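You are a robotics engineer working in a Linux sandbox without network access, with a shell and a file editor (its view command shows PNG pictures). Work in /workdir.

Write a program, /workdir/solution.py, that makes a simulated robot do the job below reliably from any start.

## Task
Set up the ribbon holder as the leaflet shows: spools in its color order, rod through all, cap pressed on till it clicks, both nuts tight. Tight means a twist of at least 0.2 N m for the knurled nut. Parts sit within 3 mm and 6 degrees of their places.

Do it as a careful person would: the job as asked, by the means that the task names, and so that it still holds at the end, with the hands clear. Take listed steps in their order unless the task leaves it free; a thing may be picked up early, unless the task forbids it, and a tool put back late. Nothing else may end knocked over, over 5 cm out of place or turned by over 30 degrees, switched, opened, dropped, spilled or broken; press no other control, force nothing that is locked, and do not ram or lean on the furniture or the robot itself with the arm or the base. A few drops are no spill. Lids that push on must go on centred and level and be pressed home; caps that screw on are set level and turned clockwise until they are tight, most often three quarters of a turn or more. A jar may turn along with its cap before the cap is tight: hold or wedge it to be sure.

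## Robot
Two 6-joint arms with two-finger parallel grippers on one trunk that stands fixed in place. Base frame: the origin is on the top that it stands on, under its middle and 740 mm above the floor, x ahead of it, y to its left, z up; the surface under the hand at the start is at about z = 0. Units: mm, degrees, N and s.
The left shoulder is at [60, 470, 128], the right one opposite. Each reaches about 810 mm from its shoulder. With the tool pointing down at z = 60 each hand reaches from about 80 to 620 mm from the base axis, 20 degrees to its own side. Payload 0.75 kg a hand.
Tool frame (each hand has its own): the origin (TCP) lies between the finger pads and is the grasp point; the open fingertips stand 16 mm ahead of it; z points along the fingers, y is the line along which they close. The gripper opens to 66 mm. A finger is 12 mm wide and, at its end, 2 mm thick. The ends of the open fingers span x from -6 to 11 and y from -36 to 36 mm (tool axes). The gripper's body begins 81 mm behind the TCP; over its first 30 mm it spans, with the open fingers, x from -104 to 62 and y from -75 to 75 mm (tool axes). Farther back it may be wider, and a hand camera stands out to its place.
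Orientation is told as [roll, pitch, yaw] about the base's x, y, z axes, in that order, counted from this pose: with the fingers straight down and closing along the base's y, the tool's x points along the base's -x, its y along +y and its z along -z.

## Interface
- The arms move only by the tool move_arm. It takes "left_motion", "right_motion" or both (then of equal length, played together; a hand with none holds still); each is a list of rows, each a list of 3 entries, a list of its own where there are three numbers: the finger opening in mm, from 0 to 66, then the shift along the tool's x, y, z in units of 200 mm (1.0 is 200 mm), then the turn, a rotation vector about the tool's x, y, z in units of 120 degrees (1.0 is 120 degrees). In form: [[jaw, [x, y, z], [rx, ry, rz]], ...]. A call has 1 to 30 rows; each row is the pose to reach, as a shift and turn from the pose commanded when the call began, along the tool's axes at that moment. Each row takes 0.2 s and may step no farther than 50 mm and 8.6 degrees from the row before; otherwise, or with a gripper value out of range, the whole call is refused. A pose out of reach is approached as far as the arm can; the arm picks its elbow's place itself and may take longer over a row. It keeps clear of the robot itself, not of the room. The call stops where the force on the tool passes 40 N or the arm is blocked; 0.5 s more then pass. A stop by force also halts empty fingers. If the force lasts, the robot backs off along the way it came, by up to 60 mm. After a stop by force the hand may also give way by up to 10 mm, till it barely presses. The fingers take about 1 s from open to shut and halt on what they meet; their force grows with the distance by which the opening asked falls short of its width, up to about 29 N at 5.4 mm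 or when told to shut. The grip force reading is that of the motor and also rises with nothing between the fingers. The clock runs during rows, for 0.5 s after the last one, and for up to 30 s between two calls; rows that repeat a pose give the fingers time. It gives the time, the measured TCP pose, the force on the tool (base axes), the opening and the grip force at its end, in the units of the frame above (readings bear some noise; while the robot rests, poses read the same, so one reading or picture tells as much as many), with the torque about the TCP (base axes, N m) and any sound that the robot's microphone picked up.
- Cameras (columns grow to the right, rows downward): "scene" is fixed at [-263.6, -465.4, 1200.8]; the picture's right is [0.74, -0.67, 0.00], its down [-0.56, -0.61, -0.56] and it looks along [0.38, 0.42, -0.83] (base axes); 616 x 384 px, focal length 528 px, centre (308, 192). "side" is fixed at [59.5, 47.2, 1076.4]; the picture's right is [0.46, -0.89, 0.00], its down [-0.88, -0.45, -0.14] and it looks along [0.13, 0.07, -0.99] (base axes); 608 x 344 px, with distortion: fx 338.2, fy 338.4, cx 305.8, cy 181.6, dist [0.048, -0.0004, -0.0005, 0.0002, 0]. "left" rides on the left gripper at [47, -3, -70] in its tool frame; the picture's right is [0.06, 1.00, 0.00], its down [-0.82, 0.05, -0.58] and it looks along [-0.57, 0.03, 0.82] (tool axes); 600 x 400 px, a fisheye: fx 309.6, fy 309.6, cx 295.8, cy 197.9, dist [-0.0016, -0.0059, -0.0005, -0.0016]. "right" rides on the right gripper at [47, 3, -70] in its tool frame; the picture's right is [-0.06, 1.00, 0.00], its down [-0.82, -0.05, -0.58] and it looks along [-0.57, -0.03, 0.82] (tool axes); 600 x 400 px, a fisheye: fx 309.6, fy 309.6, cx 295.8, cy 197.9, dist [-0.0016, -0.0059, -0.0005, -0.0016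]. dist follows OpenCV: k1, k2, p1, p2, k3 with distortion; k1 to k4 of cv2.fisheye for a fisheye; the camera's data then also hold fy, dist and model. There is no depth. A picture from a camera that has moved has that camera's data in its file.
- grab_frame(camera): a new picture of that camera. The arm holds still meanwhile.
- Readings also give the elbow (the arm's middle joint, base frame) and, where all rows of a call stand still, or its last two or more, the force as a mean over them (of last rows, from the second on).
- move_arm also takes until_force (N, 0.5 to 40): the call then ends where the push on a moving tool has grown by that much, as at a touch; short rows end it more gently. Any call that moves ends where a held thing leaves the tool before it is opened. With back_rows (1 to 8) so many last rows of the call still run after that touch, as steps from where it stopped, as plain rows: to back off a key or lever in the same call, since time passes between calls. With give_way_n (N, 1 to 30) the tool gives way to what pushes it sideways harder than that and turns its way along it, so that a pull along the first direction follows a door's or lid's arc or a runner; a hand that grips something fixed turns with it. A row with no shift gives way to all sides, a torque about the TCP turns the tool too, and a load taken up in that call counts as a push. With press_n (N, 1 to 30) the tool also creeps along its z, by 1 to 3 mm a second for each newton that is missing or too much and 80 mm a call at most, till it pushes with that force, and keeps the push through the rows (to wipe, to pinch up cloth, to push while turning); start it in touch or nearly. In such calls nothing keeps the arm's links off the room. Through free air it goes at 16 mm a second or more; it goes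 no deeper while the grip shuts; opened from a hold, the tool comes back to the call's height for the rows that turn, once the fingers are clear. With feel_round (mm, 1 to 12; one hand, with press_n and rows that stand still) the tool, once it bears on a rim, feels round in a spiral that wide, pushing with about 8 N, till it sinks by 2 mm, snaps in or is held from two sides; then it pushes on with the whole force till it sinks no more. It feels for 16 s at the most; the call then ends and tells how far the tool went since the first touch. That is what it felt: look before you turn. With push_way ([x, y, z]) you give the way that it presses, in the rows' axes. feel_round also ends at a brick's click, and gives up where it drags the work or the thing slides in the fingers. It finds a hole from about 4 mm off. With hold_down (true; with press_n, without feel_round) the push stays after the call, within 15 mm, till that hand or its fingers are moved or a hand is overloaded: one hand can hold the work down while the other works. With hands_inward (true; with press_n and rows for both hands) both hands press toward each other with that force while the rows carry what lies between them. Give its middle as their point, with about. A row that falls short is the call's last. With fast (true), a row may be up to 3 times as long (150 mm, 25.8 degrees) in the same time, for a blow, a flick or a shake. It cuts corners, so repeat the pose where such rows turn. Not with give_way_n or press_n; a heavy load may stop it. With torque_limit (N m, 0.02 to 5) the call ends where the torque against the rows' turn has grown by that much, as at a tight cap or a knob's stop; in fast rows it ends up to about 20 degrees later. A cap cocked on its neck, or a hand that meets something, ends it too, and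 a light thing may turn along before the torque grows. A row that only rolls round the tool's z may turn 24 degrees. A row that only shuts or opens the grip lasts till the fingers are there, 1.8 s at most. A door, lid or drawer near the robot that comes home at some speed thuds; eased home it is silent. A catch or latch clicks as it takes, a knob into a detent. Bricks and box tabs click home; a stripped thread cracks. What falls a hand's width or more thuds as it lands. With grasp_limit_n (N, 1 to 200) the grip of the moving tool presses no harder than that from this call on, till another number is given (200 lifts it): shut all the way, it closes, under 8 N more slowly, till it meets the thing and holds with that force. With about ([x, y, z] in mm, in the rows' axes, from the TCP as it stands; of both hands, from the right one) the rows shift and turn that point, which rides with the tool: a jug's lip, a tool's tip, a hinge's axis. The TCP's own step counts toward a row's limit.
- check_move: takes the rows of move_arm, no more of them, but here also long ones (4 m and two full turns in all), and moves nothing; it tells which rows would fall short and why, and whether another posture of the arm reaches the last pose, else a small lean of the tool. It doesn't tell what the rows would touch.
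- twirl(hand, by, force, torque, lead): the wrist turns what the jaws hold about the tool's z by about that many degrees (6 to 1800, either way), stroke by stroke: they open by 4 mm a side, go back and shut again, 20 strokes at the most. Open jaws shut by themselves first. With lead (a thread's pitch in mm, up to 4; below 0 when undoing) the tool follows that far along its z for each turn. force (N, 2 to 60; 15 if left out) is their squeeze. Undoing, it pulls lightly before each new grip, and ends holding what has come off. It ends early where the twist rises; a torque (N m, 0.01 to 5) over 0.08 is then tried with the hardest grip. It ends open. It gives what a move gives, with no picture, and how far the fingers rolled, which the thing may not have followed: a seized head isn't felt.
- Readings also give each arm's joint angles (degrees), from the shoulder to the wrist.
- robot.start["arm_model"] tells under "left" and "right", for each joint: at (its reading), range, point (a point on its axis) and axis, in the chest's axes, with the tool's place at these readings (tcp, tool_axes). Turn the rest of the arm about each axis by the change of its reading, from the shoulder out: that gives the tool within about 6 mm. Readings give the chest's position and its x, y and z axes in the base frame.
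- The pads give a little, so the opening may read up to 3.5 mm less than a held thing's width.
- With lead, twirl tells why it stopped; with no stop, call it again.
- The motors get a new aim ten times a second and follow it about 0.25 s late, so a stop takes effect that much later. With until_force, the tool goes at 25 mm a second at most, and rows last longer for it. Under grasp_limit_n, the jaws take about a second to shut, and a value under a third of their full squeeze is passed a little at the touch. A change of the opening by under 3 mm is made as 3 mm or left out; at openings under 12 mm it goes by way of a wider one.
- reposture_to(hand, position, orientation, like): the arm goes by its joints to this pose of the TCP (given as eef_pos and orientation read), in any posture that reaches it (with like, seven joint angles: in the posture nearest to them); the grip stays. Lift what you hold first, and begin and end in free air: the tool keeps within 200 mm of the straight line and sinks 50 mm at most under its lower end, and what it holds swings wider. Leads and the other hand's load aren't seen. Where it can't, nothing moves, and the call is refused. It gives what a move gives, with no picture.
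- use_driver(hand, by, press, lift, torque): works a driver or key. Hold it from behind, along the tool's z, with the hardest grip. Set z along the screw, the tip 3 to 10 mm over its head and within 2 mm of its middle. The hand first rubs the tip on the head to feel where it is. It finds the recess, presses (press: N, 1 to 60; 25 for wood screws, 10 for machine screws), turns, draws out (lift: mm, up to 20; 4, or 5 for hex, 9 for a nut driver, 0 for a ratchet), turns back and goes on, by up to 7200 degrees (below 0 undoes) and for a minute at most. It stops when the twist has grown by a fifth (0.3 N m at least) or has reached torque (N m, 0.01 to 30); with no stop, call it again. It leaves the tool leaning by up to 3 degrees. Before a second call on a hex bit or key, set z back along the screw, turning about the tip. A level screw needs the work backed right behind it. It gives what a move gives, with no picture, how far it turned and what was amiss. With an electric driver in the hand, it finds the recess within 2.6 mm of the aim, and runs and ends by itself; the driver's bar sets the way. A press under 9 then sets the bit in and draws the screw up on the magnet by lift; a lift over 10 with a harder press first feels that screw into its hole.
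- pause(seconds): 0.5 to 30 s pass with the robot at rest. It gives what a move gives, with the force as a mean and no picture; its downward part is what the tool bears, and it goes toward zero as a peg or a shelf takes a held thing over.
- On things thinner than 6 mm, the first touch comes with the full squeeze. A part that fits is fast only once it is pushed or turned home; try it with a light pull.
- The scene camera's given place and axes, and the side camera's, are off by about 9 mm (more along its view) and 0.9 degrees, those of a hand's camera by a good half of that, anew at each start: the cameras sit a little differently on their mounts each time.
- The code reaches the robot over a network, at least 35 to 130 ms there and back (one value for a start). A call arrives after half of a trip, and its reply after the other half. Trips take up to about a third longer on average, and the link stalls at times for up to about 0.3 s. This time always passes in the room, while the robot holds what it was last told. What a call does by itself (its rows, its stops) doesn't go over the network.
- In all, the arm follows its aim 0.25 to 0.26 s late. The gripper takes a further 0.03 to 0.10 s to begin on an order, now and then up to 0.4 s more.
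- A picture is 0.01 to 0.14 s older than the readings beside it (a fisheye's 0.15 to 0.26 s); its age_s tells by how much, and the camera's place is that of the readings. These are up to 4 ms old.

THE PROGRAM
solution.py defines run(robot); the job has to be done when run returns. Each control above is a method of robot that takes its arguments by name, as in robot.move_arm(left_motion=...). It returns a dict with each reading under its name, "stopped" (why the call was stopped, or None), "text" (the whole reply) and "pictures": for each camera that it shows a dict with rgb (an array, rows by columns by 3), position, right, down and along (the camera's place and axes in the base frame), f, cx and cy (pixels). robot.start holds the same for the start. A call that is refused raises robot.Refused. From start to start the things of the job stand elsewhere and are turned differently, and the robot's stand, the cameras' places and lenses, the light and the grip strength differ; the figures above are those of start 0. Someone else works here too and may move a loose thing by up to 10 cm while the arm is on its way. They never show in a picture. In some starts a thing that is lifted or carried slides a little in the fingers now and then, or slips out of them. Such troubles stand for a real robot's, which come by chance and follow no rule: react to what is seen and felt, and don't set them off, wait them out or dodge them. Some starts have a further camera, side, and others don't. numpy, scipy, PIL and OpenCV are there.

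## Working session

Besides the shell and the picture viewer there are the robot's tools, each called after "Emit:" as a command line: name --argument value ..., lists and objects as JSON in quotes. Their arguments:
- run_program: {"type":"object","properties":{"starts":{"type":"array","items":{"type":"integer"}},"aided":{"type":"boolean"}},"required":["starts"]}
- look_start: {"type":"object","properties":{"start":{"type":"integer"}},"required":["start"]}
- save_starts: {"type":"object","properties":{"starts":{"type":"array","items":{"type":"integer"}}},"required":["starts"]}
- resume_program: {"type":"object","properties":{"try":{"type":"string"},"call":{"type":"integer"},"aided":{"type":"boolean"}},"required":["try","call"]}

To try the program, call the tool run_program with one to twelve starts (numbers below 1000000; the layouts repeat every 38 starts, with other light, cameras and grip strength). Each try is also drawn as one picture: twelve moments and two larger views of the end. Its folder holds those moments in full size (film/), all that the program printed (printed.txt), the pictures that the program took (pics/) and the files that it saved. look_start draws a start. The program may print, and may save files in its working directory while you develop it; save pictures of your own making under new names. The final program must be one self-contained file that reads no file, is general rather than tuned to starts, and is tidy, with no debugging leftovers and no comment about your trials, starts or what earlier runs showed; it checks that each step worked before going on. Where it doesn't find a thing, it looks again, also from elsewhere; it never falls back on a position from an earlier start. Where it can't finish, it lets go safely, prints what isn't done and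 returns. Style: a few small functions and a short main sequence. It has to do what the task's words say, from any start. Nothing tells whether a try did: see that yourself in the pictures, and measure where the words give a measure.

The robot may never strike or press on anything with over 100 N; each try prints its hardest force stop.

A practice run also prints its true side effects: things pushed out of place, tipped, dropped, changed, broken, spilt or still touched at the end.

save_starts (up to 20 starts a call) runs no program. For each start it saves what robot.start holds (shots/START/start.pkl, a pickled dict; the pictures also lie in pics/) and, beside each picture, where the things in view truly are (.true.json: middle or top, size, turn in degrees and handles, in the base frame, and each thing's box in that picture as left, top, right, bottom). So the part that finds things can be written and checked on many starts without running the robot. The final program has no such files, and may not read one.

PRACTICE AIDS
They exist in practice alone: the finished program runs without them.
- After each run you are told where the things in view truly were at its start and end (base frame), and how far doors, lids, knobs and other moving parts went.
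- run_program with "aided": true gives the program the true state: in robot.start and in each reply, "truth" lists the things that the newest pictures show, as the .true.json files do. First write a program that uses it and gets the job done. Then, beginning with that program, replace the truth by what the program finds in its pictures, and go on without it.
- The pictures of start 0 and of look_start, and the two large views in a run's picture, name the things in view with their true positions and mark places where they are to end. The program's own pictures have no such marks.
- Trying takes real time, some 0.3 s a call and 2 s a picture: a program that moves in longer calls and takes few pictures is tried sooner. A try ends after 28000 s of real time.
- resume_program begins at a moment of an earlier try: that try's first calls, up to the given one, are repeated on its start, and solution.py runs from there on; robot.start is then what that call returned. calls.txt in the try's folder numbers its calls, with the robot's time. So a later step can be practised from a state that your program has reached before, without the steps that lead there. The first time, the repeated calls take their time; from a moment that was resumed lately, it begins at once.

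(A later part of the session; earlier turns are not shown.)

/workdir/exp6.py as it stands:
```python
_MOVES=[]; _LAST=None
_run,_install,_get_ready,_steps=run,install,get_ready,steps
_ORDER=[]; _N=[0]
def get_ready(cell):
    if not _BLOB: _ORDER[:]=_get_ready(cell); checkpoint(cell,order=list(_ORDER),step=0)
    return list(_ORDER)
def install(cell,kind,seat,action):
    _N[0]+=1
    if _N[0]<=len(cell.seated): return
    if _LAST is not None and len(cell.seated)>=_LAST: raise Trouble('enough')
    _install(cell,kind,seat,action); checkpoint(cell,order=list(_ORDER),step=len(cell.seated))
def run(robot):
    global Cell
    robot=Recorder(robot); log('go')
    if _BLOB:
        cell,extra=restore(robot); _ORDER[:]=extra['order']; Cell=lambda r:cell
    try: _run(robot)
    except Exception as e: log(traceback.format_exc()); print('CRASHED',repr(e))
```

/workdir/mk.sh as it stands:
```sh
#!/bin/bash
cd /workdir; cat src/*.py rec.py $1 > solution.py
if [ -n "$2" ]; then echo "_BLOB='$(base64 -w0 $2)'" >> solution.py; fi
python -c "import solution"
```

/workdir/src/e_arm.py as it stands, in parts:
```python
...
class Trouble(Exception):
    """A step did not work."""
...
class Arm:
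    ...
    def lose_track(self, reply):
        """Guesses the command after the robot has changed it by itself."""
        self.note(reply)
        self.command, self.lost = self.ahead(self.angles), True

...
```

```bash
cd /workdir; cat src/e_arm.py src/f_calib.py
```

```text
# ---------------------------------------------------------------- an arm

JOINTS = [0, 1, 3, 4, 5, 6]
OPEN = 66.0
STIFFNESS = np.array([2.6, 6.0, 6.5, 1.3, 2.5, 1.0])  # N m for each degree that a joint trails its command
HOLDER_NEAR = np.array([345.0, 110.0, 0.0])
UPPER_ARM, ELBOW_LIMIT = 306.0, 446.0  # the elbow keeps this side of a y at which it would near the wall


class Trouble(Exception):
    """A step did not work."""


def rotation_of(columns, position):
    frame = pose(position)
    frame[:3, :3] = Rotation.from_matrix(np.transpose(columns)).as_matrix()
    return frame


def lag(angles, way):
    """How far a command must lie beyond joint angles: for the arm's weight, and for friction the way they go."""
    sin, cos = (f(np.radians([angles[1] + 11, angles[1] + angles[2], angles[3], angles[4]])) for f in (np.sin, np.cos))
    reach = 1.04 * sin[0] + 0.75 * sin[1] + 0.23 * (sin[1] * cos[3] + cos[1] * sin[3] * cos[2])
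    sag = np.array([0, -reach, -0.37 * sin[1], 0.53 * sin[1] * sin[2] * sin[3], 0, 0])
    return sag + way * np.array([0.14, 0.38 + 0.52 * abs(reach), 0.32, 0.14, 0.2, 0.17])


class Arm:
    """One arm, with its joint errors, its friction and its camera's place."""

    def __init__(self, robot, side):
        self.robot, self.side, self.other = robot, side, None
        model = robot.start['arm_model'][side]
        self.chest = rotation_of(robot.start['chest axes'], robot.start['chest position'])
        self.axes, self.points = unit(np.array(model['axis'])[JOINTS]), np.array(model['point'])[JOINTS]
        self.rest, self.limits = np.array(model['at'])[JOINTS], np.array(model['range'])[JOINTS].T
        self.home = rotation_of(model['tool_axes'], model['tcp'])
        self.base = pose(-HOLDER_NEAR)
        self.offsets = np.zeros(6)
        self.trims, self.lost = np.zeros((2, 6)), True
        self.jaw, self.thing, self.held, self.width, self.snapped = OPEN, None, None, 0.0, False
        self.note(robot.start)
        self.command = self.angles.copy()
        data = robot.start['pictures'][side]
        camera = rotation_of([data['right'], data['down'], data['along']], data['position'])
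        self.mount = inv(self.forward(self.angles)) @ self.base @ camera
        self.gains = table_gains(data['rgb'])

    def chain(self, angles):
        """The tool's pose at these joint angles, and how it moves per degree of each joint."""
        frame, axes, points = self.base @ self.chest, [], []
        for axis, point, change in zip(self.axes, self.points, angles - self.rest):
            turn = pose(turn=axis * change)
            turn[:3, 3] = point - turn[:3, :3] @ point
            frame = frame @ turn
            axes.append(frame[:3, :3] @ axis)
            points.append(apply(frame, point))
        frame = frame @ self.home
        return frame, np.c_[np.radians(np.cross(axes, frame[:3, 3] - np.array(points))), axes].T

    def forward(self, angles):
        return self.chain(angles)[0]

    def solve(self, goal, angles):
        """Joint angles for a pose, found from the given ones; None if it is out of reach."""
        for _ in range(40):
            frame, slopes = self.chain(angles)
            miss = np.r_[goal[:3, 3] - frame[:3, 3], twist(goal @ inv(frame))[3:]]
            if norm(miss) < 0.002:
                return angles
            step = np.linalg.solve(slopes.T @ slopes + 1e-4 * np.eye(6), slopes.T @ miss)
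            angles = angles + step / max(1.0, np.abs(step[:5]).max() / 15)
            angles[2] = max(angles[2], 4.0)
        return None

    def posture(self, goal, margin=8):
        """Joint angles for a true pose, well inside their ranges; None if there are none."""
        offset = apply(inv(self.base @ self.chest), goal[:3, 3]) - self.points[1]
        swing = self.rest[0] + self.axes[0, 2] * wrap(heading(offset) - heading(self.points[4] - self.points[1]))
        angles = self.solve(goal, np.array([swing, 15, 80, 0, 80, 0]))
        if angles is None:
            return None
        angles[5] = wrap(angles[5])
        slack = np.minimum(angles - self.offsets - self.limits[0], self.limits[1] - angles + self.offsets)
        return angles if slack.min() > margin and slack[2] > 2 * margin and angles[4] > 15 else None

    def clears_wall(self, angles):
        """Whether the elbow, which leans back when the hand is near the shoulder, keeps off the wall on the left."""
        if angles is None or angles[1] < -34:
            return False
        swing, lean = np.radians([angles[0], -11 - angles[1]])
        return self.shoulder[1] + UPPER_ARM * np.sin(lean) * np.sin(swing) < ELBOW_LIMIT

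    def note(self, reply):
        self.reply = reply
        turn = Rotation.from_euler('xyz', reply[f'{self.side}_orientation'], degrees=True).as_rotvec(degrees=True)
        read = np.array(reply[f'{self.side}_joint angles'])[JOINTS]
        frame, slopes = self.chain(read)
        told = self.base @ pose(reply[f'{self.side}_eef_pos'], turn) @ DOWN
        miss = np.r_[told[:3, 3] - frame[:3, 3], twist(told @ inv(frame))[3:]]
        weights = np.repeat([1 / 0.13, 1 / 0.04], 3) ** 2
        self.angles = read + np.linalg.solve(slopes.T * weights @ slopes + np.eye(6) / 0.035 ** 2,
                                             slopes.T * weights @ miss)
        self.opening = reply[f'{self.side}_opening']
        self.force, self.torque = (np.array(reply[f'{self.side}_{name}']) for name in ('force', 'ft_torque'))

    @property
    def shoulder(self):
        return apply(self.base @ self.chest, self.points[1])

    @property
    def sense(self):
        """1 if the last joint counts clockwise as seen from behind the tool, else -1."""
        return np.sign(self.axes[5] @ self.home[:3, 2])

    @property
    def tool(self):
        """Where the tool truly is."""
        return self.forward(self.angles + self.offsets)

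    def rows(self, commands):
        start = inv(self.forward(self.command))
        steps = [twist(start @ self.forward(command)) for command in commands]
        for before, step in zip(steps, steps[1:]):
            step[3:] -= 360 * unit(step[3:]) * (norm(step[3:] - before[3:]) > 180)
        rows = [[self.jaw, (step[:3] / 200).tolist(), (step[3:] / 120).tolist()] for step in steps]
        return {f'{self.side}_motion': rows}

    def play(self, commands, **options):
        """Sends a list of joint commands as rows of move_arm, and minds that the hand keeps what it holds."""
        for first in range(0, len(commands), 30):
            batch = commands[first:first + 30]
            try:
                self.note(self.robot.move_arm(**self.rows(batch), **options))
            except self.robot.Refused as refusal:
                raise Trouble(f'the {self.side} arm refuses a move: {refusal}') from refusal
            self.command = batch[-1]
            for sound in re.findall(r'\b(snap|click|pop)\b', self.reply['text']):
                self.snapped = self.other.snapped = sound != 'pop'
            if self.reply['stopped']:
                log('STOPPED', self.side, self.reply['stopped'])
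                for arm in (self, self.other):
                    arm.lose_track(self.reply)
                break
        if self.thing and ('left the tool' in (self.reply['stopped'] or '') or self.opening < 0.4 * self.width):
            log('DROP', self.thing.kind.name, self.opening, self.width, twist(self.tool))
            thing, self.thing = self.thing, None
            raise Trouble(f'the {thing.kind.name} slipped out of the fingers')

    def lose_track(self, reply):
        """Guesses the command after the robot has changed it by itself."""
        self.note(reply)
        self.command, self.lost = self.ahead(self.angles), True

    def ahead(self, angles, way=0):
        """The command that brings the joints to these readings if they come that way."""
        return angles + lag(angles, way) + (self.trims[0] * (1 + way) + self.trims[1] * (1 - way)) / 2

    def path(self, start, goal, speed):
        """True joint angles, row by row, along a straight line; big turns go the way the wrist allows."""
        frame = self.forward(start)
        change = twist(inv(frame) @ goal)
        swings = norm(change[3:]) > 25 or norm(change[:3]) > 200
        end = self.posture(goal, 3) if swings else self.solve(goal, start)
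        if end is None:
            raise Trouble(f'the {self.side} arm does not reach {goal[:3, 3].round()}')
        turn = np.abs(end - start)[3:].max() if swings else 0
        count = int(np.ceil(max(norm(change[:3]) / speed, norm(change[3:]) / 6, turn / 6, 1)))
        route = []
        for part in np.arange(1, count + 1) / count:
            between = start + part * (end - start)
            waypoint = self.forward(between) if swings else frame @ pose(turn=part * change[3:])
            waypoint[:3, 3] = frame[:3, 3] + part * (goal[:3, 3] - frame[:3, 3])
            exact = self.solve(waypoint, between)
            route.append(between if exact is None else exact)
        return route

    def route(self, goals, speed=30):
        """Joint readings, row by row, from here through true poses."""
        route = [self.angles + self.offsets]
        for goal in goals:
            route += self.path(route[-1], goal, speed)
        return np.array(route) - self.offsets

    def accepts(self, route):
        """Whether the robot would follow a route without coming too near itself."""
        rows = self.rows(route[np.linspace(0, len(route) - 1, 31).round().astype(int)[1:]])
        with suppress(self.robot.Refused):
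            return 'every row is in reach' in self.robot.check_move(**rows)['text']
        return False

    def drive(self, route, learn=True, **options):
        """Follows joint readings with commands that lead them; in free air it learns by how much they must."""
        anchor, ways, run = route[0], [np.zeros(6)], np.zeros(6)
        for angles in route[1:]:
            moves = np.abs(angles - anchor) > 0.08
            way = np.where(moves, np.sign(angles - anchor), ways[-1])
            run = run * (way == ways[-1]) + np.abs(angles - anchor) * moves
            anchor = np.where(moves, angles, anchor)
            ways.append(way)
        commands = [self.ahead(angles, way) for angles, way in zip(route, [ways[1], *ways[1:]])]
        self.play(self.bridged(commands + commands[-1:]), **options)
        if learn and not self.lost:
            miss = np.clip(route[-1] - self.angles, -0.6, 0.6) * (run > 0.5)
            self.trims = np.clip(self.trims + 0.2 * miss * [ways[-1] > 0, ways[-1] < 0], -0.7, 0.7)

    def move(self, *goals, speed=30, **options):
        """Takes the tool through true poses; speed is mm a row."""
        self.drive(self.route(goals, speed), **options)

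    def press(self, force, rows=4):
        """Pushes from where the tool is with about this force, in N along the holder's axes."""
        load = np.degrees(self.chain(self.angles)[1][:3].T @ force) / 1000
        goal = self.ahead(self.angles) + load / STIFFNESS
        self.play(self.bridged([*np.linspace(self.command, goal, rows + 1)[1:], goal]))

    def spin(self, roll):
        """Turns the last joint alone, to an angle that counts clockwise."""
        angle = self.sense * roll
        angles = np.linspace(self.command[5], angle, int(abs(angle - self.command[5]) / 20) + 3)[1:]
        self.play([np.r_[self.command[:5], each] for each in angles])

    def run_up(self, goal, back, tolerance=1.0, tries=3):
        """Comes to a pose in free air from some way back, again while it misses that line or the place on it."""
        for _ in range(tries):
            self.move(shifted(goal, back), goal, speed=4)
            miss = self.tool[:3, 3] - goal[:3, 3]
            if norm(np.cross(miss, unit(back))) < tolerance and norm(miss) < 3:
                break
        log('  run up', _ + 1, self.tool[:3, 3] - goal[:3, 3])

    def bridged(self, commands):
        """The commands, with more put in wherever a step is too long for one row."""
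        result = [self.command]
        for command in commands:
            step = twist(inv(self.forward(result[-1])) @ self.forward(command))
            count = int(max(norm(step[:3]) / 45, norm(step[3:]) / 8)) + 1
            result += list(np.linspace(result[-1], command, count + 1)[1:])
        return result[1:]

    def restart(self, goal=None):
        """Goes to a pose in free air by an absolute order, so that the commanded pose is known again."""
        angles = self.ahead(self.angles if goal is None else self.posture(goal, 3) - self.offsets)
        frame = inv(self.base) @ self.forward(angles)
        turn = Rotation.from_matrix((frame @ DOWN)[:3, :3]).as_euler('xyz', degrees=True)
        with suppress(self.robot.Refused):
            self.note(self.robot.reposture_to(hand=self.side, position=frame[:3, 3].tolist(), orientation=turn.tolist(),
                                              like=np.insert(angles, 2, 0).tolist()))
            self.command, self.lost = angles, False

    def set_jaw(self, opening, relax=True):
        """Moves the fingers; unless told otherwise, the arm stops pushing."""
        self.jaw = float(np.clip(opening, 0, OPEN))
        self.play(self.bridged([self.ahead(self.angles) if relax else self.command] * 2))

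    def settle(self, seconds=0.6):
        self.note(self.robot.pause(seconds=seconds))

    def look(self):
        self.settle()
        data = self.robot.grab_frame(camera=self.side)['pictures'][self.side]
        return self.picture(data)

    def picture(self, data):
        """A picture of this hand's camera, with the fingers masked."""
        picture = Picture(data, self.tool @ self.mount, self.gains)
        picture.clear *= 1 - picture.covered(make_fingers(max(round(self.opening), 1)), self.tool)
        return picture


# ---------------------------------------------------------------- calibration on the holder

ORIGIN = np.eye(4)
# the tool's yaw, its lean sideways and towards the shoulder, and its distance from the holder
CALIBRATION_VIEWS = ((0, 0, 0, 190), (50, -15, 0, 130), (100, 10, 10, 150), (30, 20, 20, 110),
                     (-40, 0, 25, 170), (-90, -15, 0, 120), (-45, 15, 0, 100), (10, -10, 5, 100))
# doubts about the base's pose, the joint readings and the camera's mount
CALIBRATION_DOUBT = np.r_[100, 100, 5, 0.7, 0.7, 20, [0.6] * 3, [3] * 3, [5] * 3, [0.5] * 3]


def hand_pose(position, yaw=0.0, lean=(0, 0, 0)):
    """The tool pointing down, turned by yaw, then leaned by a rotation vector."""
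    return pose(position, lean) @ pose(turn=Z * yaw) @ DOWN


def backed(frame, distance):
    return frame @ pose(-Z * distance)


class Calibration:
    """Finds where an arm stands in the holder's frame, its joints' errors and its camera's mount."""

    def __init__(self, arm):
        self.arm, self.base, self.mount = arm, arm.base, arm.mount
        self.state, self.sightings = np.zeros(18), {}

    def adopt(self, state):
        self.arm.base = pose(state[:3], state[3:6]) @ self.base
        self.arm.offsets = state[6:12].copy()
        self.arm.mount = pose(state[12:15], state[15:]) @ self.mount

    def misses(self, state):
        self.adopt(state)
        arm, result = self.arm, [state / CALIBRATION_DOUBT]
        for angles, seen, scale in self.sightings.values():
            tool = ORIGIN if angles is None else arm.forward(angles + arm.offsets)
            result.append(scale @ twist(inv(tool @ arm.mount @ seen)))
        return np.concatenate(result)

    def add(self, angles, picture, found, floor):
        """Takes in a sighting of the holder, or of the fingers if there are no joint angles."""
        doubt = 9 * inv(found.information + 1e-3 * np.eye(6)) + np.diag(np.repeat(floor, 3) ** 2)
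        self.sightings[picture] = angles, inv(picture.frame) @ found.frame, np.linalg.cholesky(inv(doubt)).T
        for _ in range(3):
            miss = self.misses(self.state)
            slopes = np.array([self.misses(self.state + step) - miss for step in 0.01 * np.eye(18)]) * 100
            weight = np.r_[np.ones(18), 1 / np.hypot(1, miss[18:] / 3)]
            self.state -= np.linalg.solve(slopes * weight @ slopes.T, slopes * weight @ miss)
        self.adopt(self.state)

    def see_holder(self, angles, picture):
        picture.frame = self.arm.forward(angles + self.arm.offsets) @ self.arm.mount
        found = fit(HOLDER, [picture], ORIGIN, (6, 6, 6, 2, 2, 2), (20, 12, 8, 4, 3, 2))
        for span, turn in ((24, 8), (90, 24)):
            if found.share < 0.75:
                guess = seek(HOLDER, [picture], ORIGIN, level_grid(span, span / 12), np.arange(-turn, turn + 1, 4))[0]
                other = fit(HOLDER, [picture], guess, (15, 15, 15, 4, 4, 4), (20, 12, 12, 8, 4, 4, 3, 2))
                found = max(found, other, key=lambda each: each.count)
        if found.share > 0.6 and found.count > 100:
            self.add(angles, picture, found, (0.2, 0.08))

    def see_fingers(self, picture):
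        picture = Picture(picture.data, self.arm.mount, self.arm.gains)
        found = fit(make_fingers(self.arm.opening), [picture], ORIGIN, (5, 5, 5, 1, 1, 2), (30, 20, 12, 8, 4, 3, 2))
        if found.share > 0.5:
            self.add(None, picture, found, (0.3, 0.4))

    def run(self):
        arm, views = self.arm, []
        target = np.array([-20, np.sign(arm.shoulder[1]) * 25, 30])
        for yaw, sideways, least, distance in CALIBRATION_VIEWS:
            out = unit((target - arm.shoulder) * [1, 1, 0])
            yaw = heading(out) + yaw * np.sign(arm.shoulder[1])
            tools = [backed(hand_pose(target, yaw, np.cross(out, Z) * lean + out * sideways), distance)
                     for lean in range(least, 46, 5)]
            tools = [tool for tool in tools if arm.posture(tool, 12) is not None and tool[2, 3] > 105]
            if tools:
                arm.move(tools[0])
                picture = arm.look()
                views.append((arm.angles, picture))
                self.see_holder(*views[-1])
        for angles, picture in views[:3]:
            self.see_fingers(picture)
            self.see_holder(angles, picture)
        if sum(picture in self.sightings for _, picture in views) < 4:
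            raise Trouble(f'the {arm.side} camera does not find the holder')
        log(len(self.sightings), self.state, 'rms', np.sqrt((self.misses(self.state)[18:] ** 2).mean()))
```

```bash
cd /workdir; cat src/g_cell.py; cat t47.py; cat final.py; cat sm.sh
```

```text
# ---------------------------------------------------------------- what is where

# where the hands wait and look from, in the robot's frame: x, y, yaw and the lean back towards the robot
PARK = {'left': (295, 400, 0, 0), 'right': (285, -300, 0, 0)}
LOOKOUTS = {'left': ((200, 345, 110, 0), (130, 190, 0, 15), (225, 220, 0, 0), (345, 150, 0, 0), (455, 310, 0, -8),
                     (475, 480, 0, 0), (345, 440, 0, 0), (235, 410, 0, 0)),
            'right': ((130, -140, 0, 10), (215, -130, 0, 0), (345, -90, 0, 0), (420, -190, 0, -8), (345, -300, 0, 0),
                      (225, -270, 0, 10))}
LOOK_HEIGHT = 240.0
SURVEY_SHIFTS = ((0, 0), (20, -35), (-25, -50))
WORK_AREA = np.array([[-380, -620], [340, 480]])  # in the holder's frame
ROBOT_FEET = ((0, 0, 65), (60, 470, 90), (60, -470, 90))  # x, y and radius
# heights to which a hand rises where it is, and over its goal
TRAVEL_HEIGHTS = ((0, 0), (90, 90), (120, 120), (160, 160), (210, 210), (0, 120), (120, 0), (0, 160), (160, 0),
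                  (90, 210), (210, 90))


class Thing:
    def __init__(self, kind, frame, support=None):
        self.kind, self.frame, self.support = kind, frame, support and (support, frame.copy())

    @property
    def body(self):
        return self.kind.shape, self.frame

    def apart(self, other):
        return norm(self.frame[:2, 3] - other.frame[:2, 3]) > 15 and gap(self.body, other.body) > -1.5


def raised(arm, frame, height):
    """A tool pose lifted to a height, and brought nearer to the shoulder if the arm needs that."""
    inward, rise = unit((arm.shoulder - frame[:3, 3]) * [1, 1, 0]), max(0.0, height - frame[2, 3])
    options = (shifted(frame, (Z + slope * inward) * rise) for slope in (0, 0.3, 0.6, 1))
    return next((option for option in options if arm.posture(option, 5) is not None), frame)


def room_needed(tools, room):
    """The room that a hand needs along a row of poses, if it has so much at the first; least while it goes plumb."""
    rows_aside = np.cumsum([norm(np.delete(twist(tool @ inv(tools[0])), 2)) > 2 for tool in tools])
    return np.minimum(room - 1 + rows_aside, np.where(rows_aside, 12, 6))


def hand_at(tool, opening):
    return [(finger_bulk(opening), tool), (HAND, tool)]


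class Cell:
    """The arms and all that is known of the table, in the holder's frame."""

    def __init__(self, robot):
        self.arms = self.left, self.right = Arm(robot, 'left'), Arm(robot, 'right')
        self.left.other, self.right.other = self.right, self.left
        self.fixed, self.loose, self.seated, self.views = [(HOLDER, ORIGIN)], [], [], []
        self.leaflet, self.drawn = None, False

    def obstacles(self, without=None):
        return self.fixed + [thing.body for thing in self.loose + self.seated if thing is not without]

    def ground(self, point):
        """The height of what a part would lie on there; None outside the work area."""
        place = apply(inv(self.left.base), point)[:2]
        free = all(norm(place - (x, y)) > radius for x, y, radius in ROBOT_FEET)
        if free and ((point[:2] > WORK_AREA[0]) & (point[:2] < WORK_AREA[1])).all():
            return FLOOR if HOLDER.distances(np.array([[point[0], point[1], FLOOR / 2]]))[0] < 0 else TABLE
        return None

    def room(self, bodies, without=None):
        """The least distances of bodies from the table and from all other things."""
        return (min(apply(frame, shape.corners)[:, 2].min() - TABLE for shape, frame in bodies),
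                min(gap(body, other) for body in bodies for other in self.obstacles(without)))

    def station(self, arm, x, y, yaw, lean):
        return hand_pose(apply(arm.base, (x, y, LOOK_HEIGHT)), yaw, Y * lean)

    def park(self, arm):
        return self.station(arm, *PARK[arm.side])

    def is_clear(self, arm, goals):
        """Whether the arm reaches through poses and keeps clear of all things, except where it starts and ends."""
        try:
            route = arm.route(goals, 15) + arm.offsets
        except Trouble:
            return False
        if not all(arm.clears_wall(angles) for angles in route[3:]):
            return False
        bodies = hand_at(ORIGIN, arm.jaw if arm.thing is None else round(arm.opening))
        bodies += [(arm.thing.kind.shape, arm.held)] if arm.thing else []
        tools = [arm.forward(angles) for angles in route]
        rooms = np.min([self.room([(shape, tool @ frame) for shape, frame in bodies], arm.thing) for tool in tools], 1)
        return (rooms >= np.minimum(room_needed(tools, rooms[0]), room_needed(tools[::-1], rooms[-1])[::-1])).all()

    def ways(self, arm, goal):
        """Lists of poses that lead up, across and down to a goal, clear of all things."""
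        for between, heights in (([], TRAVEL_HEIGHTS), ([self.park(arm)], ((160, 160), (0, 0)))):
            for here, there in heights:
                goals = [raised(arm, arm.tool, here), *between, raised(arm, goal, there), goal]
                if self.is_clear(arm, goals):
                    yield goals

    def way(self, arm, goal, *beyond):
        """The first of these ways that also keeps clear of the robot; None if none does."""
        return next((goals for goals in self.ways(arm, goal) if arm.accepts(arm.route([*goals, *beyond], 15))), None)

    def make_room(self, arm):
        """Parks the other arm, unless it holds something."""
        other = arm.other
        if other.thing is None and norm(other.tool[:3, 3] - self.park(other)[:3, 3]) > 30:
            self.follow(other, self.park(other))

    def travel(self, arm, goal):
        self.make_room(arm)
        self.follow(arm, goal)

    def follow(self, arm, goal):
        if arm.lost and arm.tool[2, 3] > 40:
            arm.restart()
        goals = self.way(arm, goal)
        if goals is None:
            raise Trouble(f'there is no way for the {arm.side} arm to {goal[:3, 3].round()}')
        arm.move(*goals)
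        miss = twist(inv(goal) @ arm.tool)
        if arm.reply['stopped'] or norm(miss[:3]) > 25 or norm(miss[3:]) > 3:
            log('MISS', goal[:3, 3], miss)
            arm.lost = True
            raise Trouble(f'the {arm.side} arm was held up on its way')

    def watch(self, arm, target, yaws, lean, distance):
        """Takes a hand to where its camera sees a point at a slant, clear of the other hand as that goes down."""
        others = [(HAND, shifted(arm.other.tool, -Z * drop)) for drop in (0, 30, 60)]
        for more, yaw in product((0, 30, 60), yaws):
            tool = backed(hand_pose(target, yaw, pose(turn=Z * yaw)[:3, 1] * -lean), distance + more)
            room = min(gap(body, other, 30) for body in hand_at(tool, OPEN) for other in others)
            if room > 20 and arm.posture(tool) is not None and self.way(arm, tool):
                return self.travel(arm, tool)
        raise Trouble(f'the {arm.side} camera cannot be brought to {np.round(target)}')

    def look(self, arm):
        picture = arm.look()
        self.mask(picture)
        return picture

    def mask(self, picture):
        picture.hiding = [(HOLDER, ORIGIN)] + [thing.body for thing in self.seated]
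        if self.leaflet is not None:
            picture.clear *= 1 - picture.covered(LEAFLET, self.leaflet)

    def survey(self, shift=(0, 0)):
        """Pictures of the whole work area from above."""
        self.views = []
        for arm in self.arms:
            for x, y, yaw, lean in LOOKOUTS[arm.side]:
                with suppress(Trouble):
                    self.travel(arm, self.station(arm, x + shift[0], y + shift[1], yaw, lean))
                    self.views.append(self.look(arm))

    def find(self, kind, pictures, count=1):
        """Adds up to so many parts of a kind from the pictures to the loose things; returns how many."""
        found = []
        for rank, (rest, support) in enumerate(kind.rests):
            found += [(score * (0.85 if rank else 1), Thing(kind, frame, support))
                      for score, frame in sightings(kind, rest, pictures, self.ground) if score > 0.12]
            best = []
            for score, thing in sorted(found, key=lambda each: -each[0]):
                others = self.loose + self.seated + [other for _, other in best]
                if len(best) < count and all(thing.apart(other) for other in others):
                    best.append((score, thing))
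            if sum(score > 0.3 for score, _ in best) == count:
                break
        log('find', kind.name, [(round(float(score), 2), twist(thing.frame)[[0, 1, 2, 5]].round().astype(int).tolist()) for score, thing in best])
        self.loose += [thing for _, thing in best]
        self.fixed += [thing.support for _, thing in best if thing.support]
        return len(best)

    def take_stock(self):
        """Finds in the last survey all parts that are not yet in their seats."""
        keep_all('survey', self.views)
        stale = [thing.support for thing in self.loose]
        self.fixed, self.loose = [body for body in self.fixed if not any(body is each for each in stale)], []
        for kind, count in PARTS.items():
            count -= sum(thing.kind is kind for thing in self.seated)
            for picture in self.views:
                picture.masks.clear()
            if count:
                self.find(kind, self.views, count)
        self.views = []

    def find_leaflet(self):
        guess = self.left.base @ pose((495, 80, TABLE))
        shifts = np.array([[x, y, 0] for x in range(-60, 61, 5) for y in range(-260, 261, 10)])
        pictures = [picture for picture in self.views if picture.frame[0, 3] > guess[0, 3] - 230]
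        found = fit(LEAFLET, pictures, seek(LEAFLET, pictures, guess, shifts, range(-12, 13, 3))[0],
                    (10, 15, 1, 0.3, 1, 3), (12, 8, 4, 3))
        log('leaflet', twist(found.frame), found.share, found.count)
        return found.frame if found.share > 0.35 and found.count > 100 else None


def read_order(leaflet, pictures):
    """The spools' colours from left to right in the leaflet's view from above; None if they can't be read."""
    slope = unit(np.array([152.0, 0, 265]))
    votes = np.zeros((5, len(SPOOLS)))
    for place in range(5):
        patch = [slope * up - Y * (96 + 19 * place + aside) for up in range(52, 69, 2) for aside in (-3, 0, 3)]
        for picture in pictures:
            pixels = picture.project(apply(leaflet, patch))
            if picture.shows(pixels).all() and norm(picture.frame[:3, 3] - apply(leaflet, patch[0])) < 420:
                votes[place] += [sample(picture.mask(colour), pixels).mean() for colour in SPOOLS]
    order = [list(SPOOLS)[best] for best in votes.argmax(1)]
    log('order', order, votes.max(1), votes.sum(1))
    sure = votes.max(1) > np.maximum(0.5, 0.65 * votes.sum(1))
    return order if len(set(order)) == 5 and sure.all() else None


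def spot_holder(arm, picture):
    """Sets the arm's base roughly from a picture of the holder; returns whether it showed."""
    patches = [cells for cells in blobs(picture, 'holder', 25) if 9 * len(cells) > 5000]
    if patches:
        guess = pose(max(patches, key=len).mean(0))
        frame = seek(HOLDER, [picture], guess, level_grid(110, 5), range(-12, 13, 4))[0]
        found = fit(HOLDER, [picture], frame, (15, 15, 15, 4, 4, 4), (20, 12, 12, 8, 4, 4, 3, 2))
        log(arm.side, 'spot', found.share, found.count, twist(found.frame))
        if found.share > 0.5 and found.count > 60:
            arm.base = inv(pose(found.frame[:3, 3] * [1, 1, 0])) @ arm.base
            return True
    return False


def get_ready(cell):
    """Calibrates both arms, finds the parts and reads the leaflet; returns the colour order."""
    left, right = cell.arms
    right.restart(cell.park(right))
    for x, y in ((300, 230), (300, 110), (220, 250), (400, 200), (220, 80)):
        left.restart(cell.station(left, x, y, 0, 0))
        if spot_holder(left, left.look()):
            break
    else:
        raise Trouble('the holder is nowhere to be seen')
    Calibration(left).run()
    left.move(cell.park(left))
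    right.base = left.base
    Calibration(right).run()
    for shift in SURVEY_SHIFTS:
        cell.survey(shift)
        leaflet = cell.find_leaflet()
        order = leaflet is not None and read_order(leaflet, cell.views)
        if order:
            break
    else:
        raise Trouble('the leaflet could not be read')
    cell.leaflet = leaflet
    cell.fixed.append((LEAFLET, leaflet))
    for picture in cell.views:
        cell.mask(picture)
    cell.take_stock()
    return order
from dv import *
def loadck(f):
    D=pickle.load(open(f,'rb')); K={k.name:k for k in PARTS}
    cell=Cell.__new__(Cell); cell.views=[]; cell.drawn=True; cell.leaflet=D['leaflet']
    cell.fixed=[(HOLDER,ORIGIN),(LEAFLET,cell.leaflet)]+[(K[n].rests[0][1],f) for n,f in D['sup']]
    def th(name,frame,sup):
        t=Thing(K[name],frame); t.support=None if sup is None else next((b for b in cell.fixed if b[1] is sup),None); return t
    cell.loose=[th(*t) for t in D['loose']]; cell.seated=[th(*t) for t in D['seated']]
    arms=[]
    for d in D['arms']:
        a=Arm.__new__(Arm); a.__dict__.update(d); a.accepts=lambda r:True; arms.append(a)
    cell.arms=cell.left,cell.right=tuple(arms); cell.left.other,cell.right.other=cell.right,cell.left
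    return cell
def elbow(arm,angles):
    frame=arm.base@arm.chest
    for axis,point,change in list(zip(arm.axes,arm.points,angles-arm.rest))[:2]:
        turn=pose(turn=axis*change); turn[:3,3]=point-turn[:3,:3]@point; frame=frame@turn
    return apply(frame,arm.points[2])
if __name__=='__main__':
  cell=loadck('runs/030_start4/ck0113.pkl'); L=cell.left
  print(L.shoulder,L.points)
  for x,y,z,yaw in ((170,400,240,110),(195,360,240,110),(163,394,240,90),(215,310,240,110),(130,190,240,0),(235,410,240,0),(210,450,240,0),(145,317,47,-60),(145,317,92,-60),(145,317,120,-60),(145,317,160,-60),(60,295,47,-90),(60,295,120,-90),(60,295,210,-90),(85,280,92,-90),(35,241,17,-90),(35,241,120,-90)):
    T=hand_pose(apply(L.base,(x,y,z)),yaw); a=L.posture(T,0); print(x,y,z,round(np.hypot(x-60,y-470)),a,None if a is None else (elbow(L,a),elbow(L,a)-L.shoulder))
import glob,re,ast
src=''.join(open(f).read() for f in sorted(glob.glob('/workdir/src/*.py')))
lines=[l for l in src.split('\n') if not re.match(r'\s*(log|keep|keep_all)\(',l)]
out='\n'.join(lines)
out=re.sub(r'\n{4,}','\n\n\n',out)
ast.parse(out)
open('/workdir/final_build.py','w').write(out)
print(len(lines),'lines; long:',[(i+1,len(l)) for i,l in enumerate(out.split('\n')) if len(l)>120])
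#!/bin/bash
for d in runs/$1_start*; do echo "== $d $(tail -1 $d/printed.txt | cut -c1-100) $(grep CHECKPOINT $d/notes.txt | tail -1 | sed 's/.*step/step/')"; grep -E "TROUBLE|DRAG|DROP|STOPPED|AGAIN|MISS|LOOKOUT|REFUSED|thud|crack|laid|  short" $d/notes.txt | cut -c1-${2:-150} | head -${3:-14}; done
```

```bash
cd /workdir; cat rec.py; grep -v refused runs/048_start56/notes.txt | sed -n '/step 12/,$p' | cut -c1-170 | head -90
```

```text
import pickle, time, traceback, base64
class Recorder:
    def __init__(s,robot): s._r=robot; s.start=robot.start; s.Refused=robot.Refused; s.t={}; s.n=0; s.last=robot.start; s.truth={}; _REC.append(s)
    def __getattr__(s,name):
        f=getattr(s._r,name)
        def call(**kw):
            try: r=f(**kw)
            finally: s.n+=1
            if 'clock' in r: s.last=r
            if r.get('truth'): s.truth=r['truth']
            t=r.get('text','')
            for line in t.split('\n'):
                if name!='check_move' and line.strip() and not line.startswith(('clock','left_','right_','chest','left joints allow','stops so far','hardest press','right joints allow')) and name!='grab_frame': log('  TEXT',name,line[:300])
            if name=='check_move' and 'every row is in reach' not in t: log('  CHECK',t[t.find('(row'):][:120].replace('\n',' '))
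            return r
        return call
_LOG=[None]; _REC=[]; _KEPT=[0]; _T0=time.time()
def keep_all(tag,pics,items=()):
    for i,p in enumerate(pics): keep(tag+'b'*(i>0 and tag!='survey'),p,items,1 if tag=='survey' else 2)
def log(*a,only=True):
    if not only: return
    if _LOG[0] is None: _LOG[0]=open('notes.txt','w',buffering=1); np.set_printoptions(suppress=True,linewidth=220,precision=1)
    print('%4d'%(_REC[0].n if _REC else 0),*[round(float(x),2) if isinstance(x,(float,np.floating)) else x for x in a],file=_LOG[0])
def keep(tag,pic,items,s=2):
    im=cv2.resize(np.clip(pic.rgb*170,0,255).astype(np.uint8),None,fx=s,fy=s,interpolation=cv2.INTER_CUBIC)
    for sh,T in items:
        P,f,n,w=match_edges(pic,sh,T,2)
        px=pic.project(apply(T,P)) if len(P) else []
        for a,b,ww in zip(px,f,w):
            ok=ww>.3 and np.linalg.norm(a-b)<1
            cv2.circle(im,tuple(np.round(((a+.5)*s-.5)*16).astype(int).tolist()),16,(255,0,255) if ok else (255,0,0) if ww>.3 else (0,0,255),-1,cv2.LINE_AA,4)
    if tag!='survey' and _REC[0].truth:
        th=_REC[0].truth; th=th['things'] if isinstance(th,dict) else th
        log('  TRUTH',sorted([[round(c,1) for c in t['centre']] for t in th if t['name']=='small ribbon spool' and abs(t['centre'][0]-348)<10 and t['centre'][2]>35],key=lambda c:-c[1]))
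    _KEPT[0]+=1; name='k%04d_%s'%(_REC[0].n,tag+('%d'%_KEPT[0] if tag=='survey' else ''))
    cv2.imwrite(name+'.jpg',im[...,::-1])
    pickle.dump(dict(data=pic.data,frame=pic.frame,gain=np.median(pic.rgb[::9,::9].reshape(-1,3)/(pic.data['rgb'][::9,::9].reshape(-1,3)+1e-3),0),clear=np.packbits(pic.clear>.5),hiding=[f for _,f in pic.hiding],frames=[T for _,T in items],truth=_REC[0].truth),open(name+'.pkl','wb'))
_KINDS={k.name:k for k in (*SPOOLS.values(),DIVIDER,ROD,CAP,BAR,NUT)}
def checkpoint(cell,**extra):
    things=cell.loose+cell.seated
    th=lambda t:(t.kind.name,t.frame,t.support and t.support[1])
    arms=[{**{k:v for k,v in a.__dict__.items() if k not in('robot','reply','thing','other')},'thing':None if a.thing is None else things.index(a.thing)} for a in cell.arms]
    sup=[(k.name,f) for sh,f in cell.fixed for k in _KINDS.values() if k.rests[0][1] is sh]
    pickle.dump(dict(n=_REC[0].n,arms=arms,loose=[th(t) for t in cell.loose],seated=[th(t) for t in cell.seated],leaflet=cell.leaflet,sup=sup,extra=extra),open('ck%04d.pkl'%_REC[0].n,'wb'))
    log('CHECKPOINT',extra,'real',round(time.time()-_T0),'clock',_REC[0].last['clock'])
def restore(robot):
    D=pickle.loads(base64.b64decode(_BLOB)); robot.n=D['n']
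    cell=Cell.__new__(Cell); cell.views=[]; cell.drawn=D['extra'].get('step',0)>0
    def th(name,frame,sup):
        t=Thing(_KINDS[name],frame); t.support=None if sup is None else next((b for b in cell.fixed if b[1] is sup),None); return t
    cell.leaflet=D['leaflet']; cell.fixed=[(HOLDER,ORIGIN),(LEAFLET,cell.leaflet)]+[(_KINDS[n].rests[0][1],f) for n,f in D['sup']]
    cell.loose=[th(*t) for t in D['loose']]; cell.seated=[th(*t) for t in D['seated']]
    arms=[]
    for d in D['arms']:
        a=Arm.__new__(Arm); a.width=0; a.snapped=False; a.lost=False; a.trims=np.zeros((2,6)); a.__dict__.update(d); a.robot=robot; a.thing=None if d['thing'] is None else (cell.loose+cell.seated)[d['thing']]; a.reply=robot.start; arms.append(a)
    cell.arms=cell.left,cell.right=tuple(arms)
    cell.left.other,cell.right.other=cell.right,cell.left
    return cell,D['extra']
_BLOB=None
_MOVES=[]
_play=Arm.play
def _logged(s,commands,**o):
    a=s.angles.copy(); c0=s.command.copy(); _play(s,commands,**o)
    _MOVES.append(dict(n=_REC[0].n,side=s.side,a=a,c0=c0,c=np.array(commands),b=s.angles.copy(),f=s.force,t=s.torque,trims=s.trims.copy(),held=s.thing and s.thing.kind.name,tool=s.tool,stop=s.reply['stopped']))
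Arm.play=_logged
def dump(): pickle.dump(_MOVES,open('moves.pkl','wb'))
```

```bash
cd /workdir; grep -v refused runs/048_start56/notes.txt | awk '$1>=598' | cut -c1-170 | head -110; ls runs/048_start56 | head -30; sed -n '600,690p' runs/048_start56/calls.txt | cut -c1-110
```

```text
 601   holder 0.85 190 [ 0.   0.2  0.5  0.2 -0.  -0.1]
 601   check guide bar 0.99 143 [0.2 1.2 0.8] [ 0.  -0.2 -0.2]
 601 CHECKPOINT {'order': ['red', 'orange', 'yellow', 'green', 'blue'], 'step': 12} real 1771 clock 1057.3
 602 approach nut left cost 4 [225.  247.3  17.2  17.6 179.1   0. ]
 606   seen 0.64 [0.3 0.6 0.1] [0. 0. 0.]
 607   run up 1 [1.1 0.1 0. ]
 609   closed 25.5 [-0.3  0.5  2.  -0.  -0.1 -0. ] [-5.4  1.9 -0.1] 33.6
 609   aside [0. 0. 0.]
 612   TEXT move_arm heard: thud
 612   TEXT move_arm stopped in row 9 (left hand): the held thing left the tool; the commanded pose is now the measured one
 612 STOPPED left stopped in row 9 (left hand): the held thing left the tool; the commanded pose is now the measured one
 612 DROP nut 0.0 25.5 [ 131.8  143.6  120.3  -55.  -171.2   -0. ]
 612 TROUBLE the nut slipped out of the fingers
 624   holder 0.87 355 [ 0.1 -0.4 -0.3  0.1  0.1 -0. ]
 624   check nut 0.0 0 [0. 0. 0.] [-0. -0.  0.]
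 684 find nut [(0.55, [111, 130, 5, 7]), (0.54, [57, 138, 7, 2])]
 687 approach nut left cost 18 [ 113.5  130.5   16.    10.8 -179.7   -0. ]
 691   seen 0.52 [-0.1  0.4 -0.8] [-0. -0. -0.]
 692   run up 1 [-0.6  0.5 -0.9]
 694   closed 25.8 [-1.4 -0.6 -0.   0.2 -0.3  0.1] [-3.1  2.3  0.7] 32.8
 694   aside [0. 0. 0.]
 699   holder 0.8 88 [0.4 0.3 0.7 0.  0.2 0. ]
 699   sight 0.76 45 [ 0.6 -0.1  0.2 -0.  -0.1  0. ] 
 700   run up 1 [ 0.3  0.3 -0.1]
 701   going -1.5 [-0.1  0.8 -2.8  0.2  0.1 -0.2] [0.  0.3 1.7]
 706   holder 0.86 158 [ 0.6  0.3  0.4  0.1  0.1 -0.1]
 706   check nut 0.85 56 [-0.2  1.7 -4.5] [ 0.8  0.2 -0.1]
 710   run up 1 [ 0.  -0.8  0.1]
 712   nut 0.77 57 [-0.2  0.2 -2.9]
 749   twists [np.float64(0.08)]
 752   run up 1 [ 0.1 -0.3  0.4]
 754   nut 0.77 57 [-0.5  0.4 -2.9]
 791   twists [np.float64(0.08), np.float64(0.06)]
 794   run up 1 [-0.1  0.2 -0.5]
 796   nut 0.78 58 [-0.1  0.2 -3.2]
 833   twists [np.float64(0.08), np.float64(0.06), np.float64(0.07)]
 836   run up 1 [-0.1  0.5 -0.8]
 838   nut 0.74 55 [-0.4  0.4 -3. ]
 875   twists [np.float64(0.08), np.float64(0.06), np.float64(0.07), np.float64(0.09)]
 878   run up 1 [1.  0.2 0.5]
 880   nut 0.77 57 [-0.   0.3 -2.9]
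 917   twists [np.float64(0.08), np.float64(0.06), np.float64(0.07), np.float64(0.09), np.float64(0.06)]
 920   run up 1 [ 0.6  0.1 -0.2]
 922   nut 0.76 56 [-0.1 -0.1 -3.1]
 959   twists [np.float64(0.08), np.float64(0.06), np.float64(0.07), np.float64(0.09), np.float64(0.06), np.float64(0.06)]
 962   run up 1 [ 0.5 -0.2  0.3]
 964   nut 0.74 55 [-0.5  0.3 -3.1]
1001   twists [np.float64(0.08), np.float64(0.06), np.float64(0.07), np.float64(0.09), np.float64(0.06), np.float64(0.06), np.float64(0.07)]
1004   run up 1 [ 0.2 -0.8 -0.3]
1006   nut 0.76 56 [-0.1  0.  -2.9]
1043   twists [np.float64(0.08), np.float64(0.06), np.float64(0.07), np.float64(0.09), np.float64(0.06), np.float64(0.06), np.float64(0.07), np.float64(0.06)]
1047   run up 2 [-0.1 -0.5  0.5]
1049   nut 0.76 56 [-0.1  0.2 -2.9]
1086   twists [np.float64(0.08), np.float64(0.06), np.float64(0.07), np.float64(0.09), np.float64(0.06), np.float64(0.06), np.float64(0.07), np.float64(0.06), np.float64(
1089   run up 1 [-0.1  0.6 -0.1]
1091   nut 0.76 56 [-0.2  0.1 -2.8]
1128   twists [np.float64(0.08), np.float64(0.06), np.float64(0.07), np.float64(0.09), np.float64(0.06), np.float64(0.06), np.float64(0.07), np.float64(0.06), np.float64(
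1131   run up 1 [0.  0.  0.4]
1133   nut 0.76 56 [-0.5  0.2 -2.9]
1170   twists [np.float64(0.08), np.float64(0.06), np.float64(0.07), np.float64(0.09), np.float64(0.06), np.float64(0.06), np.float64(0.07), np.float64(0.06), np.float64(
1174   run up 2 [-0.3  0.6 -0.2]
1176   nut 0.78 58 [-0.2  0.1 -3.1]
1213   twists [np.float64(0.08), np.float64(0.06), np.float64(0.07), np.float64(0.09), np.float64(0.06), np.float64(0.06), np.float64(0.07), np.float64(0.06), np.float64(
1216   run up 1 [ 0.5 -0.3  0.3]
1218   nut 0.73 54 [ 0.1 -0.3 -3.1]
1255   twists [np.float64(0.08), np.float64(0.06), np.float64(0.07), np.float64(0.09), np.float64(0.06), np.float64(0.06), np.float64(0.07), np.float64(0.06), np.float64(
1258   run up 1 [ 0.8 -0.4  0.5]
1260   nut 0.76 56 [-0.2 -0.3 -3. ]
1297   twists [np.float64(0.08), np.float64(0.06), np.float64(0.07), np.float64(0.09), np.float64(0.06), np.float64(0.06), np.float64(0.07), np.float64(0.06), np.float64(
1301   run up 2 [ 0.4 -0.4 -0.4]
1303   nut 0.73 54 [-0.1 -0.2 -3.2]
1340   twists [np.float64(0.08), np.float64(0.06), np.float64(0.07), np.float64(0.09), np.float64(0.06), np.float64(0.06), np.float64(0.07), np.float64(0.06), np.float64(
1343   run up 1 [ 0.5  0.8 -0.9]
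1345   nut 0.76 56 [-0.  -0.2 -3. ]
1382   twists [np.float64(0.08), np.float64(0.06), np.float64(0.07), np.float64(0.09), np.float64(0.06), np.float64(0.06), np.float64(0.07), np.float64(0.06), np.float64(
1382 TROUBLE the nut does not get tight
1394   holder 0.86 353 [ 0.3 -0.6 -0.1  0.   0.2 -0. ]
1394   check nut 0.87 59 [-0.3 -1.1 -3.9] [-1.5  0.4  0.2]
1396   holder 0.84 348 [ 0.3 -0.5 -0.   0.   0.1 -0. ]
1396   check nut 0.89 62 [-0.3 -1.1 -3.9] [-1.5  0.3  0. ]
1402   run up 3 [0.3 0.2 0.5]
1404   nut 0.66 44 [-0.5 -0.3 -4.1]
1441   twists [np.float64(0.09)]
1444   run up 1 [-0.3  0.4  0.4]
1446   nut 0.57 42 [-0.8 -0.6 -3.6]
1483   twists [np.float64(0.09), np.float64(0.09)]
1489   run up 4 [-0.4  0.2  0. ]
1491   nut 0.59 44 [-1.1 -0.5 -3.5]
1528   twists [np.float64(0.09), np.float64(0.09), np.float64(0.06)]
1531   run up 1 [-0.4 -0.5 -1.8]
1533   nut 0.62 46 [-0.9 -0.6 -3.2]
1570   twists [np.float64(0.09), np.float64(0.09), np.float64(0.06), np.float64(0.1)]
1573   run up 1 [0.6 0.4 1.1]
1575   nut 0.64 47 [-1.2 -0.7 -3.6]
1612   twists [np.float64(0.09), np.float64(0.09), np.float64(0.06), np.float64(0.1), np.float64(0.09)]
1615   run up 1 [-0.4 -0.   0.4]
1617   nut 0.57 42 [-1.  -0.6 -3.4]
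1654   twists [np.float64(0.09), np.float64(0.09), np.float64(0.06), np.float64(0.1), np.float64(0.09), np.float64(0.07)]
1658   run up 2 [-0.5  0.1  0.8]
1660   nut 0.61 45 [-1.1 -0.6 -3.6]
1697   twists [np.float64(0.09), np.float64(0.09), np.float64(0.06), np.float64(0.1), np.float64(0.09), np.float64(0.07), np.float64(0.07)]
1700   run up 1 [ 0.6 -0.6  0.6]
1702   nut 0.57 42 [-1.  -0.6 -3.3]
1739   twists [np.float64(0.09), np.float64(0.09), np.float64(0.06), np.float64(0.1), np.float64(0.09), np.float64(0.07), np.float64(0.07), np.float64(0.07)]
1745   run up 4 [-1.2  0.6  0.3]
1747   nut 0.61 45 [-1.1 -0.5 -3.3]
1784   twists [np.float64(0.09), np.float64(0.09), np.float64(0.06), np.float64(0.1), np.float64(0.09), np.float64(0.07), np.float64(0.07), np.float64(0.07), np.float64(0
1788   run up 2 [-0.3 -0.  -0.4]
1790   nut 0.55 41 [-1.2 -0.5 -3.1]
1827   twists [np.float64(0.09), np.float64(0.09), np.float64(0.06), np.float64(0.1), np.float64(0.09), np.float64(0.07), np.float64(0.07), np.float64(0.07), np.float64(0
calls.txt
ck0113.pkl
ck0138.pkl
ck0161.pkl
ck0184.pkl
ck0222.pkl
ck0272.pkl
ck0322.pkl
ck0372.pkl
ck0426.pkl
ck0476.pkl
ck0528.pkl
ck0575.pkl
ck0601.pkl
film
film.png
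k0113_survey1.jpg
k0113_survey1.pkl
k0113_survey10.jpg
k0113_survey10.pkl
k0113_survey11.jpg
k0113_survey11.pkl
k0113_survey12.jpg
k0113_survey12.pkl
k0113_survey13.jpg
k0113_survey13.pkl
k0113_survey14.jpg
k0113_survey14.pkl
k0113_survey2.jpg
k0113_survey2.pkl
600 1057.3 s pause
601 1057.3 s grab_frame
602 1061.0 s check_move
603 1061.6 s check_move
604 1066.2 s move_arm
605 1067.3 s pause
606 1067.4 s grab_frame
607 1069.7 s move_arm
608 1071.7 s move_arm
609 1072.6 s move_arm
610 1074.4 s move_arm
611 1075.2 s check_move
612 1078.3 s move_arm
613 1079.5 s move_arm
614 1081.4 s move_arm
615 1082.9 s move_arm
616 1088.1 s reposture_to
617 1088.5 s check_move
618 1091.7 s move_arm
619 1091.9 s check_move
620 1092.7 s reposture_to
621 1092.9 s check_move
622 1096.9 s move_arm
623 1098.0 s pause
624 1098.1 s grab_frame
625 1098.4 s check_move
626 1102.4 s move_arm
627 1102.6 s check_move
628 1108.6 s move_arm
629 1109.8 s pause
630 1109.9 s grab_frame
631 1110.1 s check_move
632 1115.3 s move_arm
633 1116.5 s pause
634 1116.5 s grab_frame
635 1116.7 s check_move
636 1118.8 s move_arm
637 1120.0 s pause
638 1120.1 s grab_frame
639 1120.3 s check_move
640 1122.7 s move_arm
641 1123.8 s pause
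642 1123.9 s grab_frame
643 1124.1 s check_move
644 1126.8 s move_arm
645 1128.0 s pause
646 1128.1 s grab_frame
647 1128.3 s check_move
648 1130.8 s move_arm
649 1132.0 s pause
650 1132.0 s grab_frame
651 1132.2 s check_move
652 1134.6 s move_arm
653 1135.8 s pause
654 1135.8 s grab_frame
655 1136.0 s check_move
656 1138.2 s move_arm
657 1139.3 s pause
658 1139.4 s grab_frame
659 1139.5 s check_move
660 1141.5 s move_arm
661 1141.7 s check_move
662 1144.7 s move_arm
663 1145.8 s pause
664 1145.9 s grab_frame
665 1146.0 s check_move
666 1148.0 s move_arm
667 1149.2 s pause
668 1149.2 s grab_frame
669 1149.4 s check_move
670 1151.8 s move_arm
671 1152.9 s pause
672 1153.0 s grab_frame
673 1153.2 s check_move
674 1155.5 s move_arm
675 1156.7 s pause
676 1156.7 s grab_frame
677 1156.9 s check_move
678 1159.3 s move_arm
679 1160.5 s pause
680 1160.5 s grab_frame
681 1160.7 s check_move
682 1163.0 s move_arm
683 1164.2 s pause
684 1164.3 s grab_frame
685 1167.2 s check_move
686 1169.2 s move_arm
687 1170.0 s check_move
688 1170.5 s check_move
689 1173.8 s move_arm
690 1175.0 s pause
```

```bash
cd /workdir; cat exp6.py > exp7.py; cat >> exp7.py <<'E'
_put_in=put_in; _FIRST=[True]
def put_in(cell,*a):
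    if _FIRST[0]:
        _FIRST[0]=False
        for arm in cell.arms: arm.lose_track(arm.robot.start)
        cell.left.jaw=0.0
        raise Trouble('resumed')
    return _put_in(cell,*a)
E
./mk.sh exp7.py runs/048_start56/ck0601.pkl
```

```text
(no output)
```

Emit:
resume_program --try "048_start56" --call 612

```text
start 56: the program ran to its end; ended at 1361 s after 138 calls; force stops 0; side effects: none; picture: runs/049_start56/film.png
truly, at the start (base frame, mm): spool divider middle [206.0, 286.0, 27.0], turned -84.0 degrees; spool divider middle [210.0, 253.0, 27.0], turned -84.0 degrees; spool divider middle [213.0, 219.0, 27.0], turned -84.0 degrees; spool divider middle [214.0, 185.0, 27.0], turned -84.0 degrees; small ribbon spool middle [337.0, -250.0, 33.0], turned -155.0 degrees; small ribbon spool middle [267.0, -100.0, 33.0], turned -155.0 degrees; small ribbon spool middle [360.0, -300.0, 33.0], turned -155.0 degrees; small ribbon spool middle [290.0, -150.0, 33.0], turned -155.0 degrees; small ribbon spool middle [313.0, -200.0, 33.0], turned -155.0 degrees; spool rod middle [436.0, -163.0, 22.0], turned 176.0 degrees; guide bar middle [431.0, 93.0, 6.0], turned -75.0 degrees; rod cap middle [482.0, 276.0, 11.0], turned -172.0 degrees; knurled nut middle [571.0, 358.0, 7.0], turned -32.0 degrees; knurled nut middle [406.0, 248.0, 7.0], turned 90.0 degrees; spool cradle middle [312.0, -201.0, 7.0], turned -65.0 degrees; rod rest middle [436.0, -165.0, 12.0], turned -94.0 degrees
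truly, at the end (base frame, mm): spool divider middle [348.0, 167.0, 34.0], turned -90.0 degrees; spool divider middle [348.0, 129.0, 34.0], turned -90.0 degrees; spool divider middle [348.0, 91.0, 34.0], turned -90.0 degrees; spool divider middle [348.0, 53.0, 34.0], turned -90.0 degrees; small ribbon spool middle [346.0, 186.0, 40.0], turned -180.0 degrees; small ribbon spool middle [348.0, 147.0, 40.0], turned -180.0 degrees; small ribbon spool middle [350.0, 109.0, 40.0], turned 180.0 degrees; small ribbon spool middle [349.0, 73.0, 40.0], turned 180.0 degrees; small ribbon spool middle [350.0, 34.0, 40.0], turned 180.0 degrees; spool rod middle [348.0, 106.0, 39.0], turned 180.0 degrees; guide bar middle [271.0, 110.0, 26.0], turned -90.0 degrees; rod cap middle [348.0, 224.0, 39.0], turned 1.0 degrees; knurled nut middle [193.0, -32.0, 7.0], turned -159.0 degrees; knurled nut middle [406.0, 248.0, 7.0], turned 90.0 degrees; spool cradle middle [313.0, -200.0, 7.0], turned -65.0 degrees; globe middle [268.0, -490.0, 45.0], turned -90.0 degrees
Stopped because the right arm does not reach [-165. -106.   50.]. Not installed: nut, nut.
```

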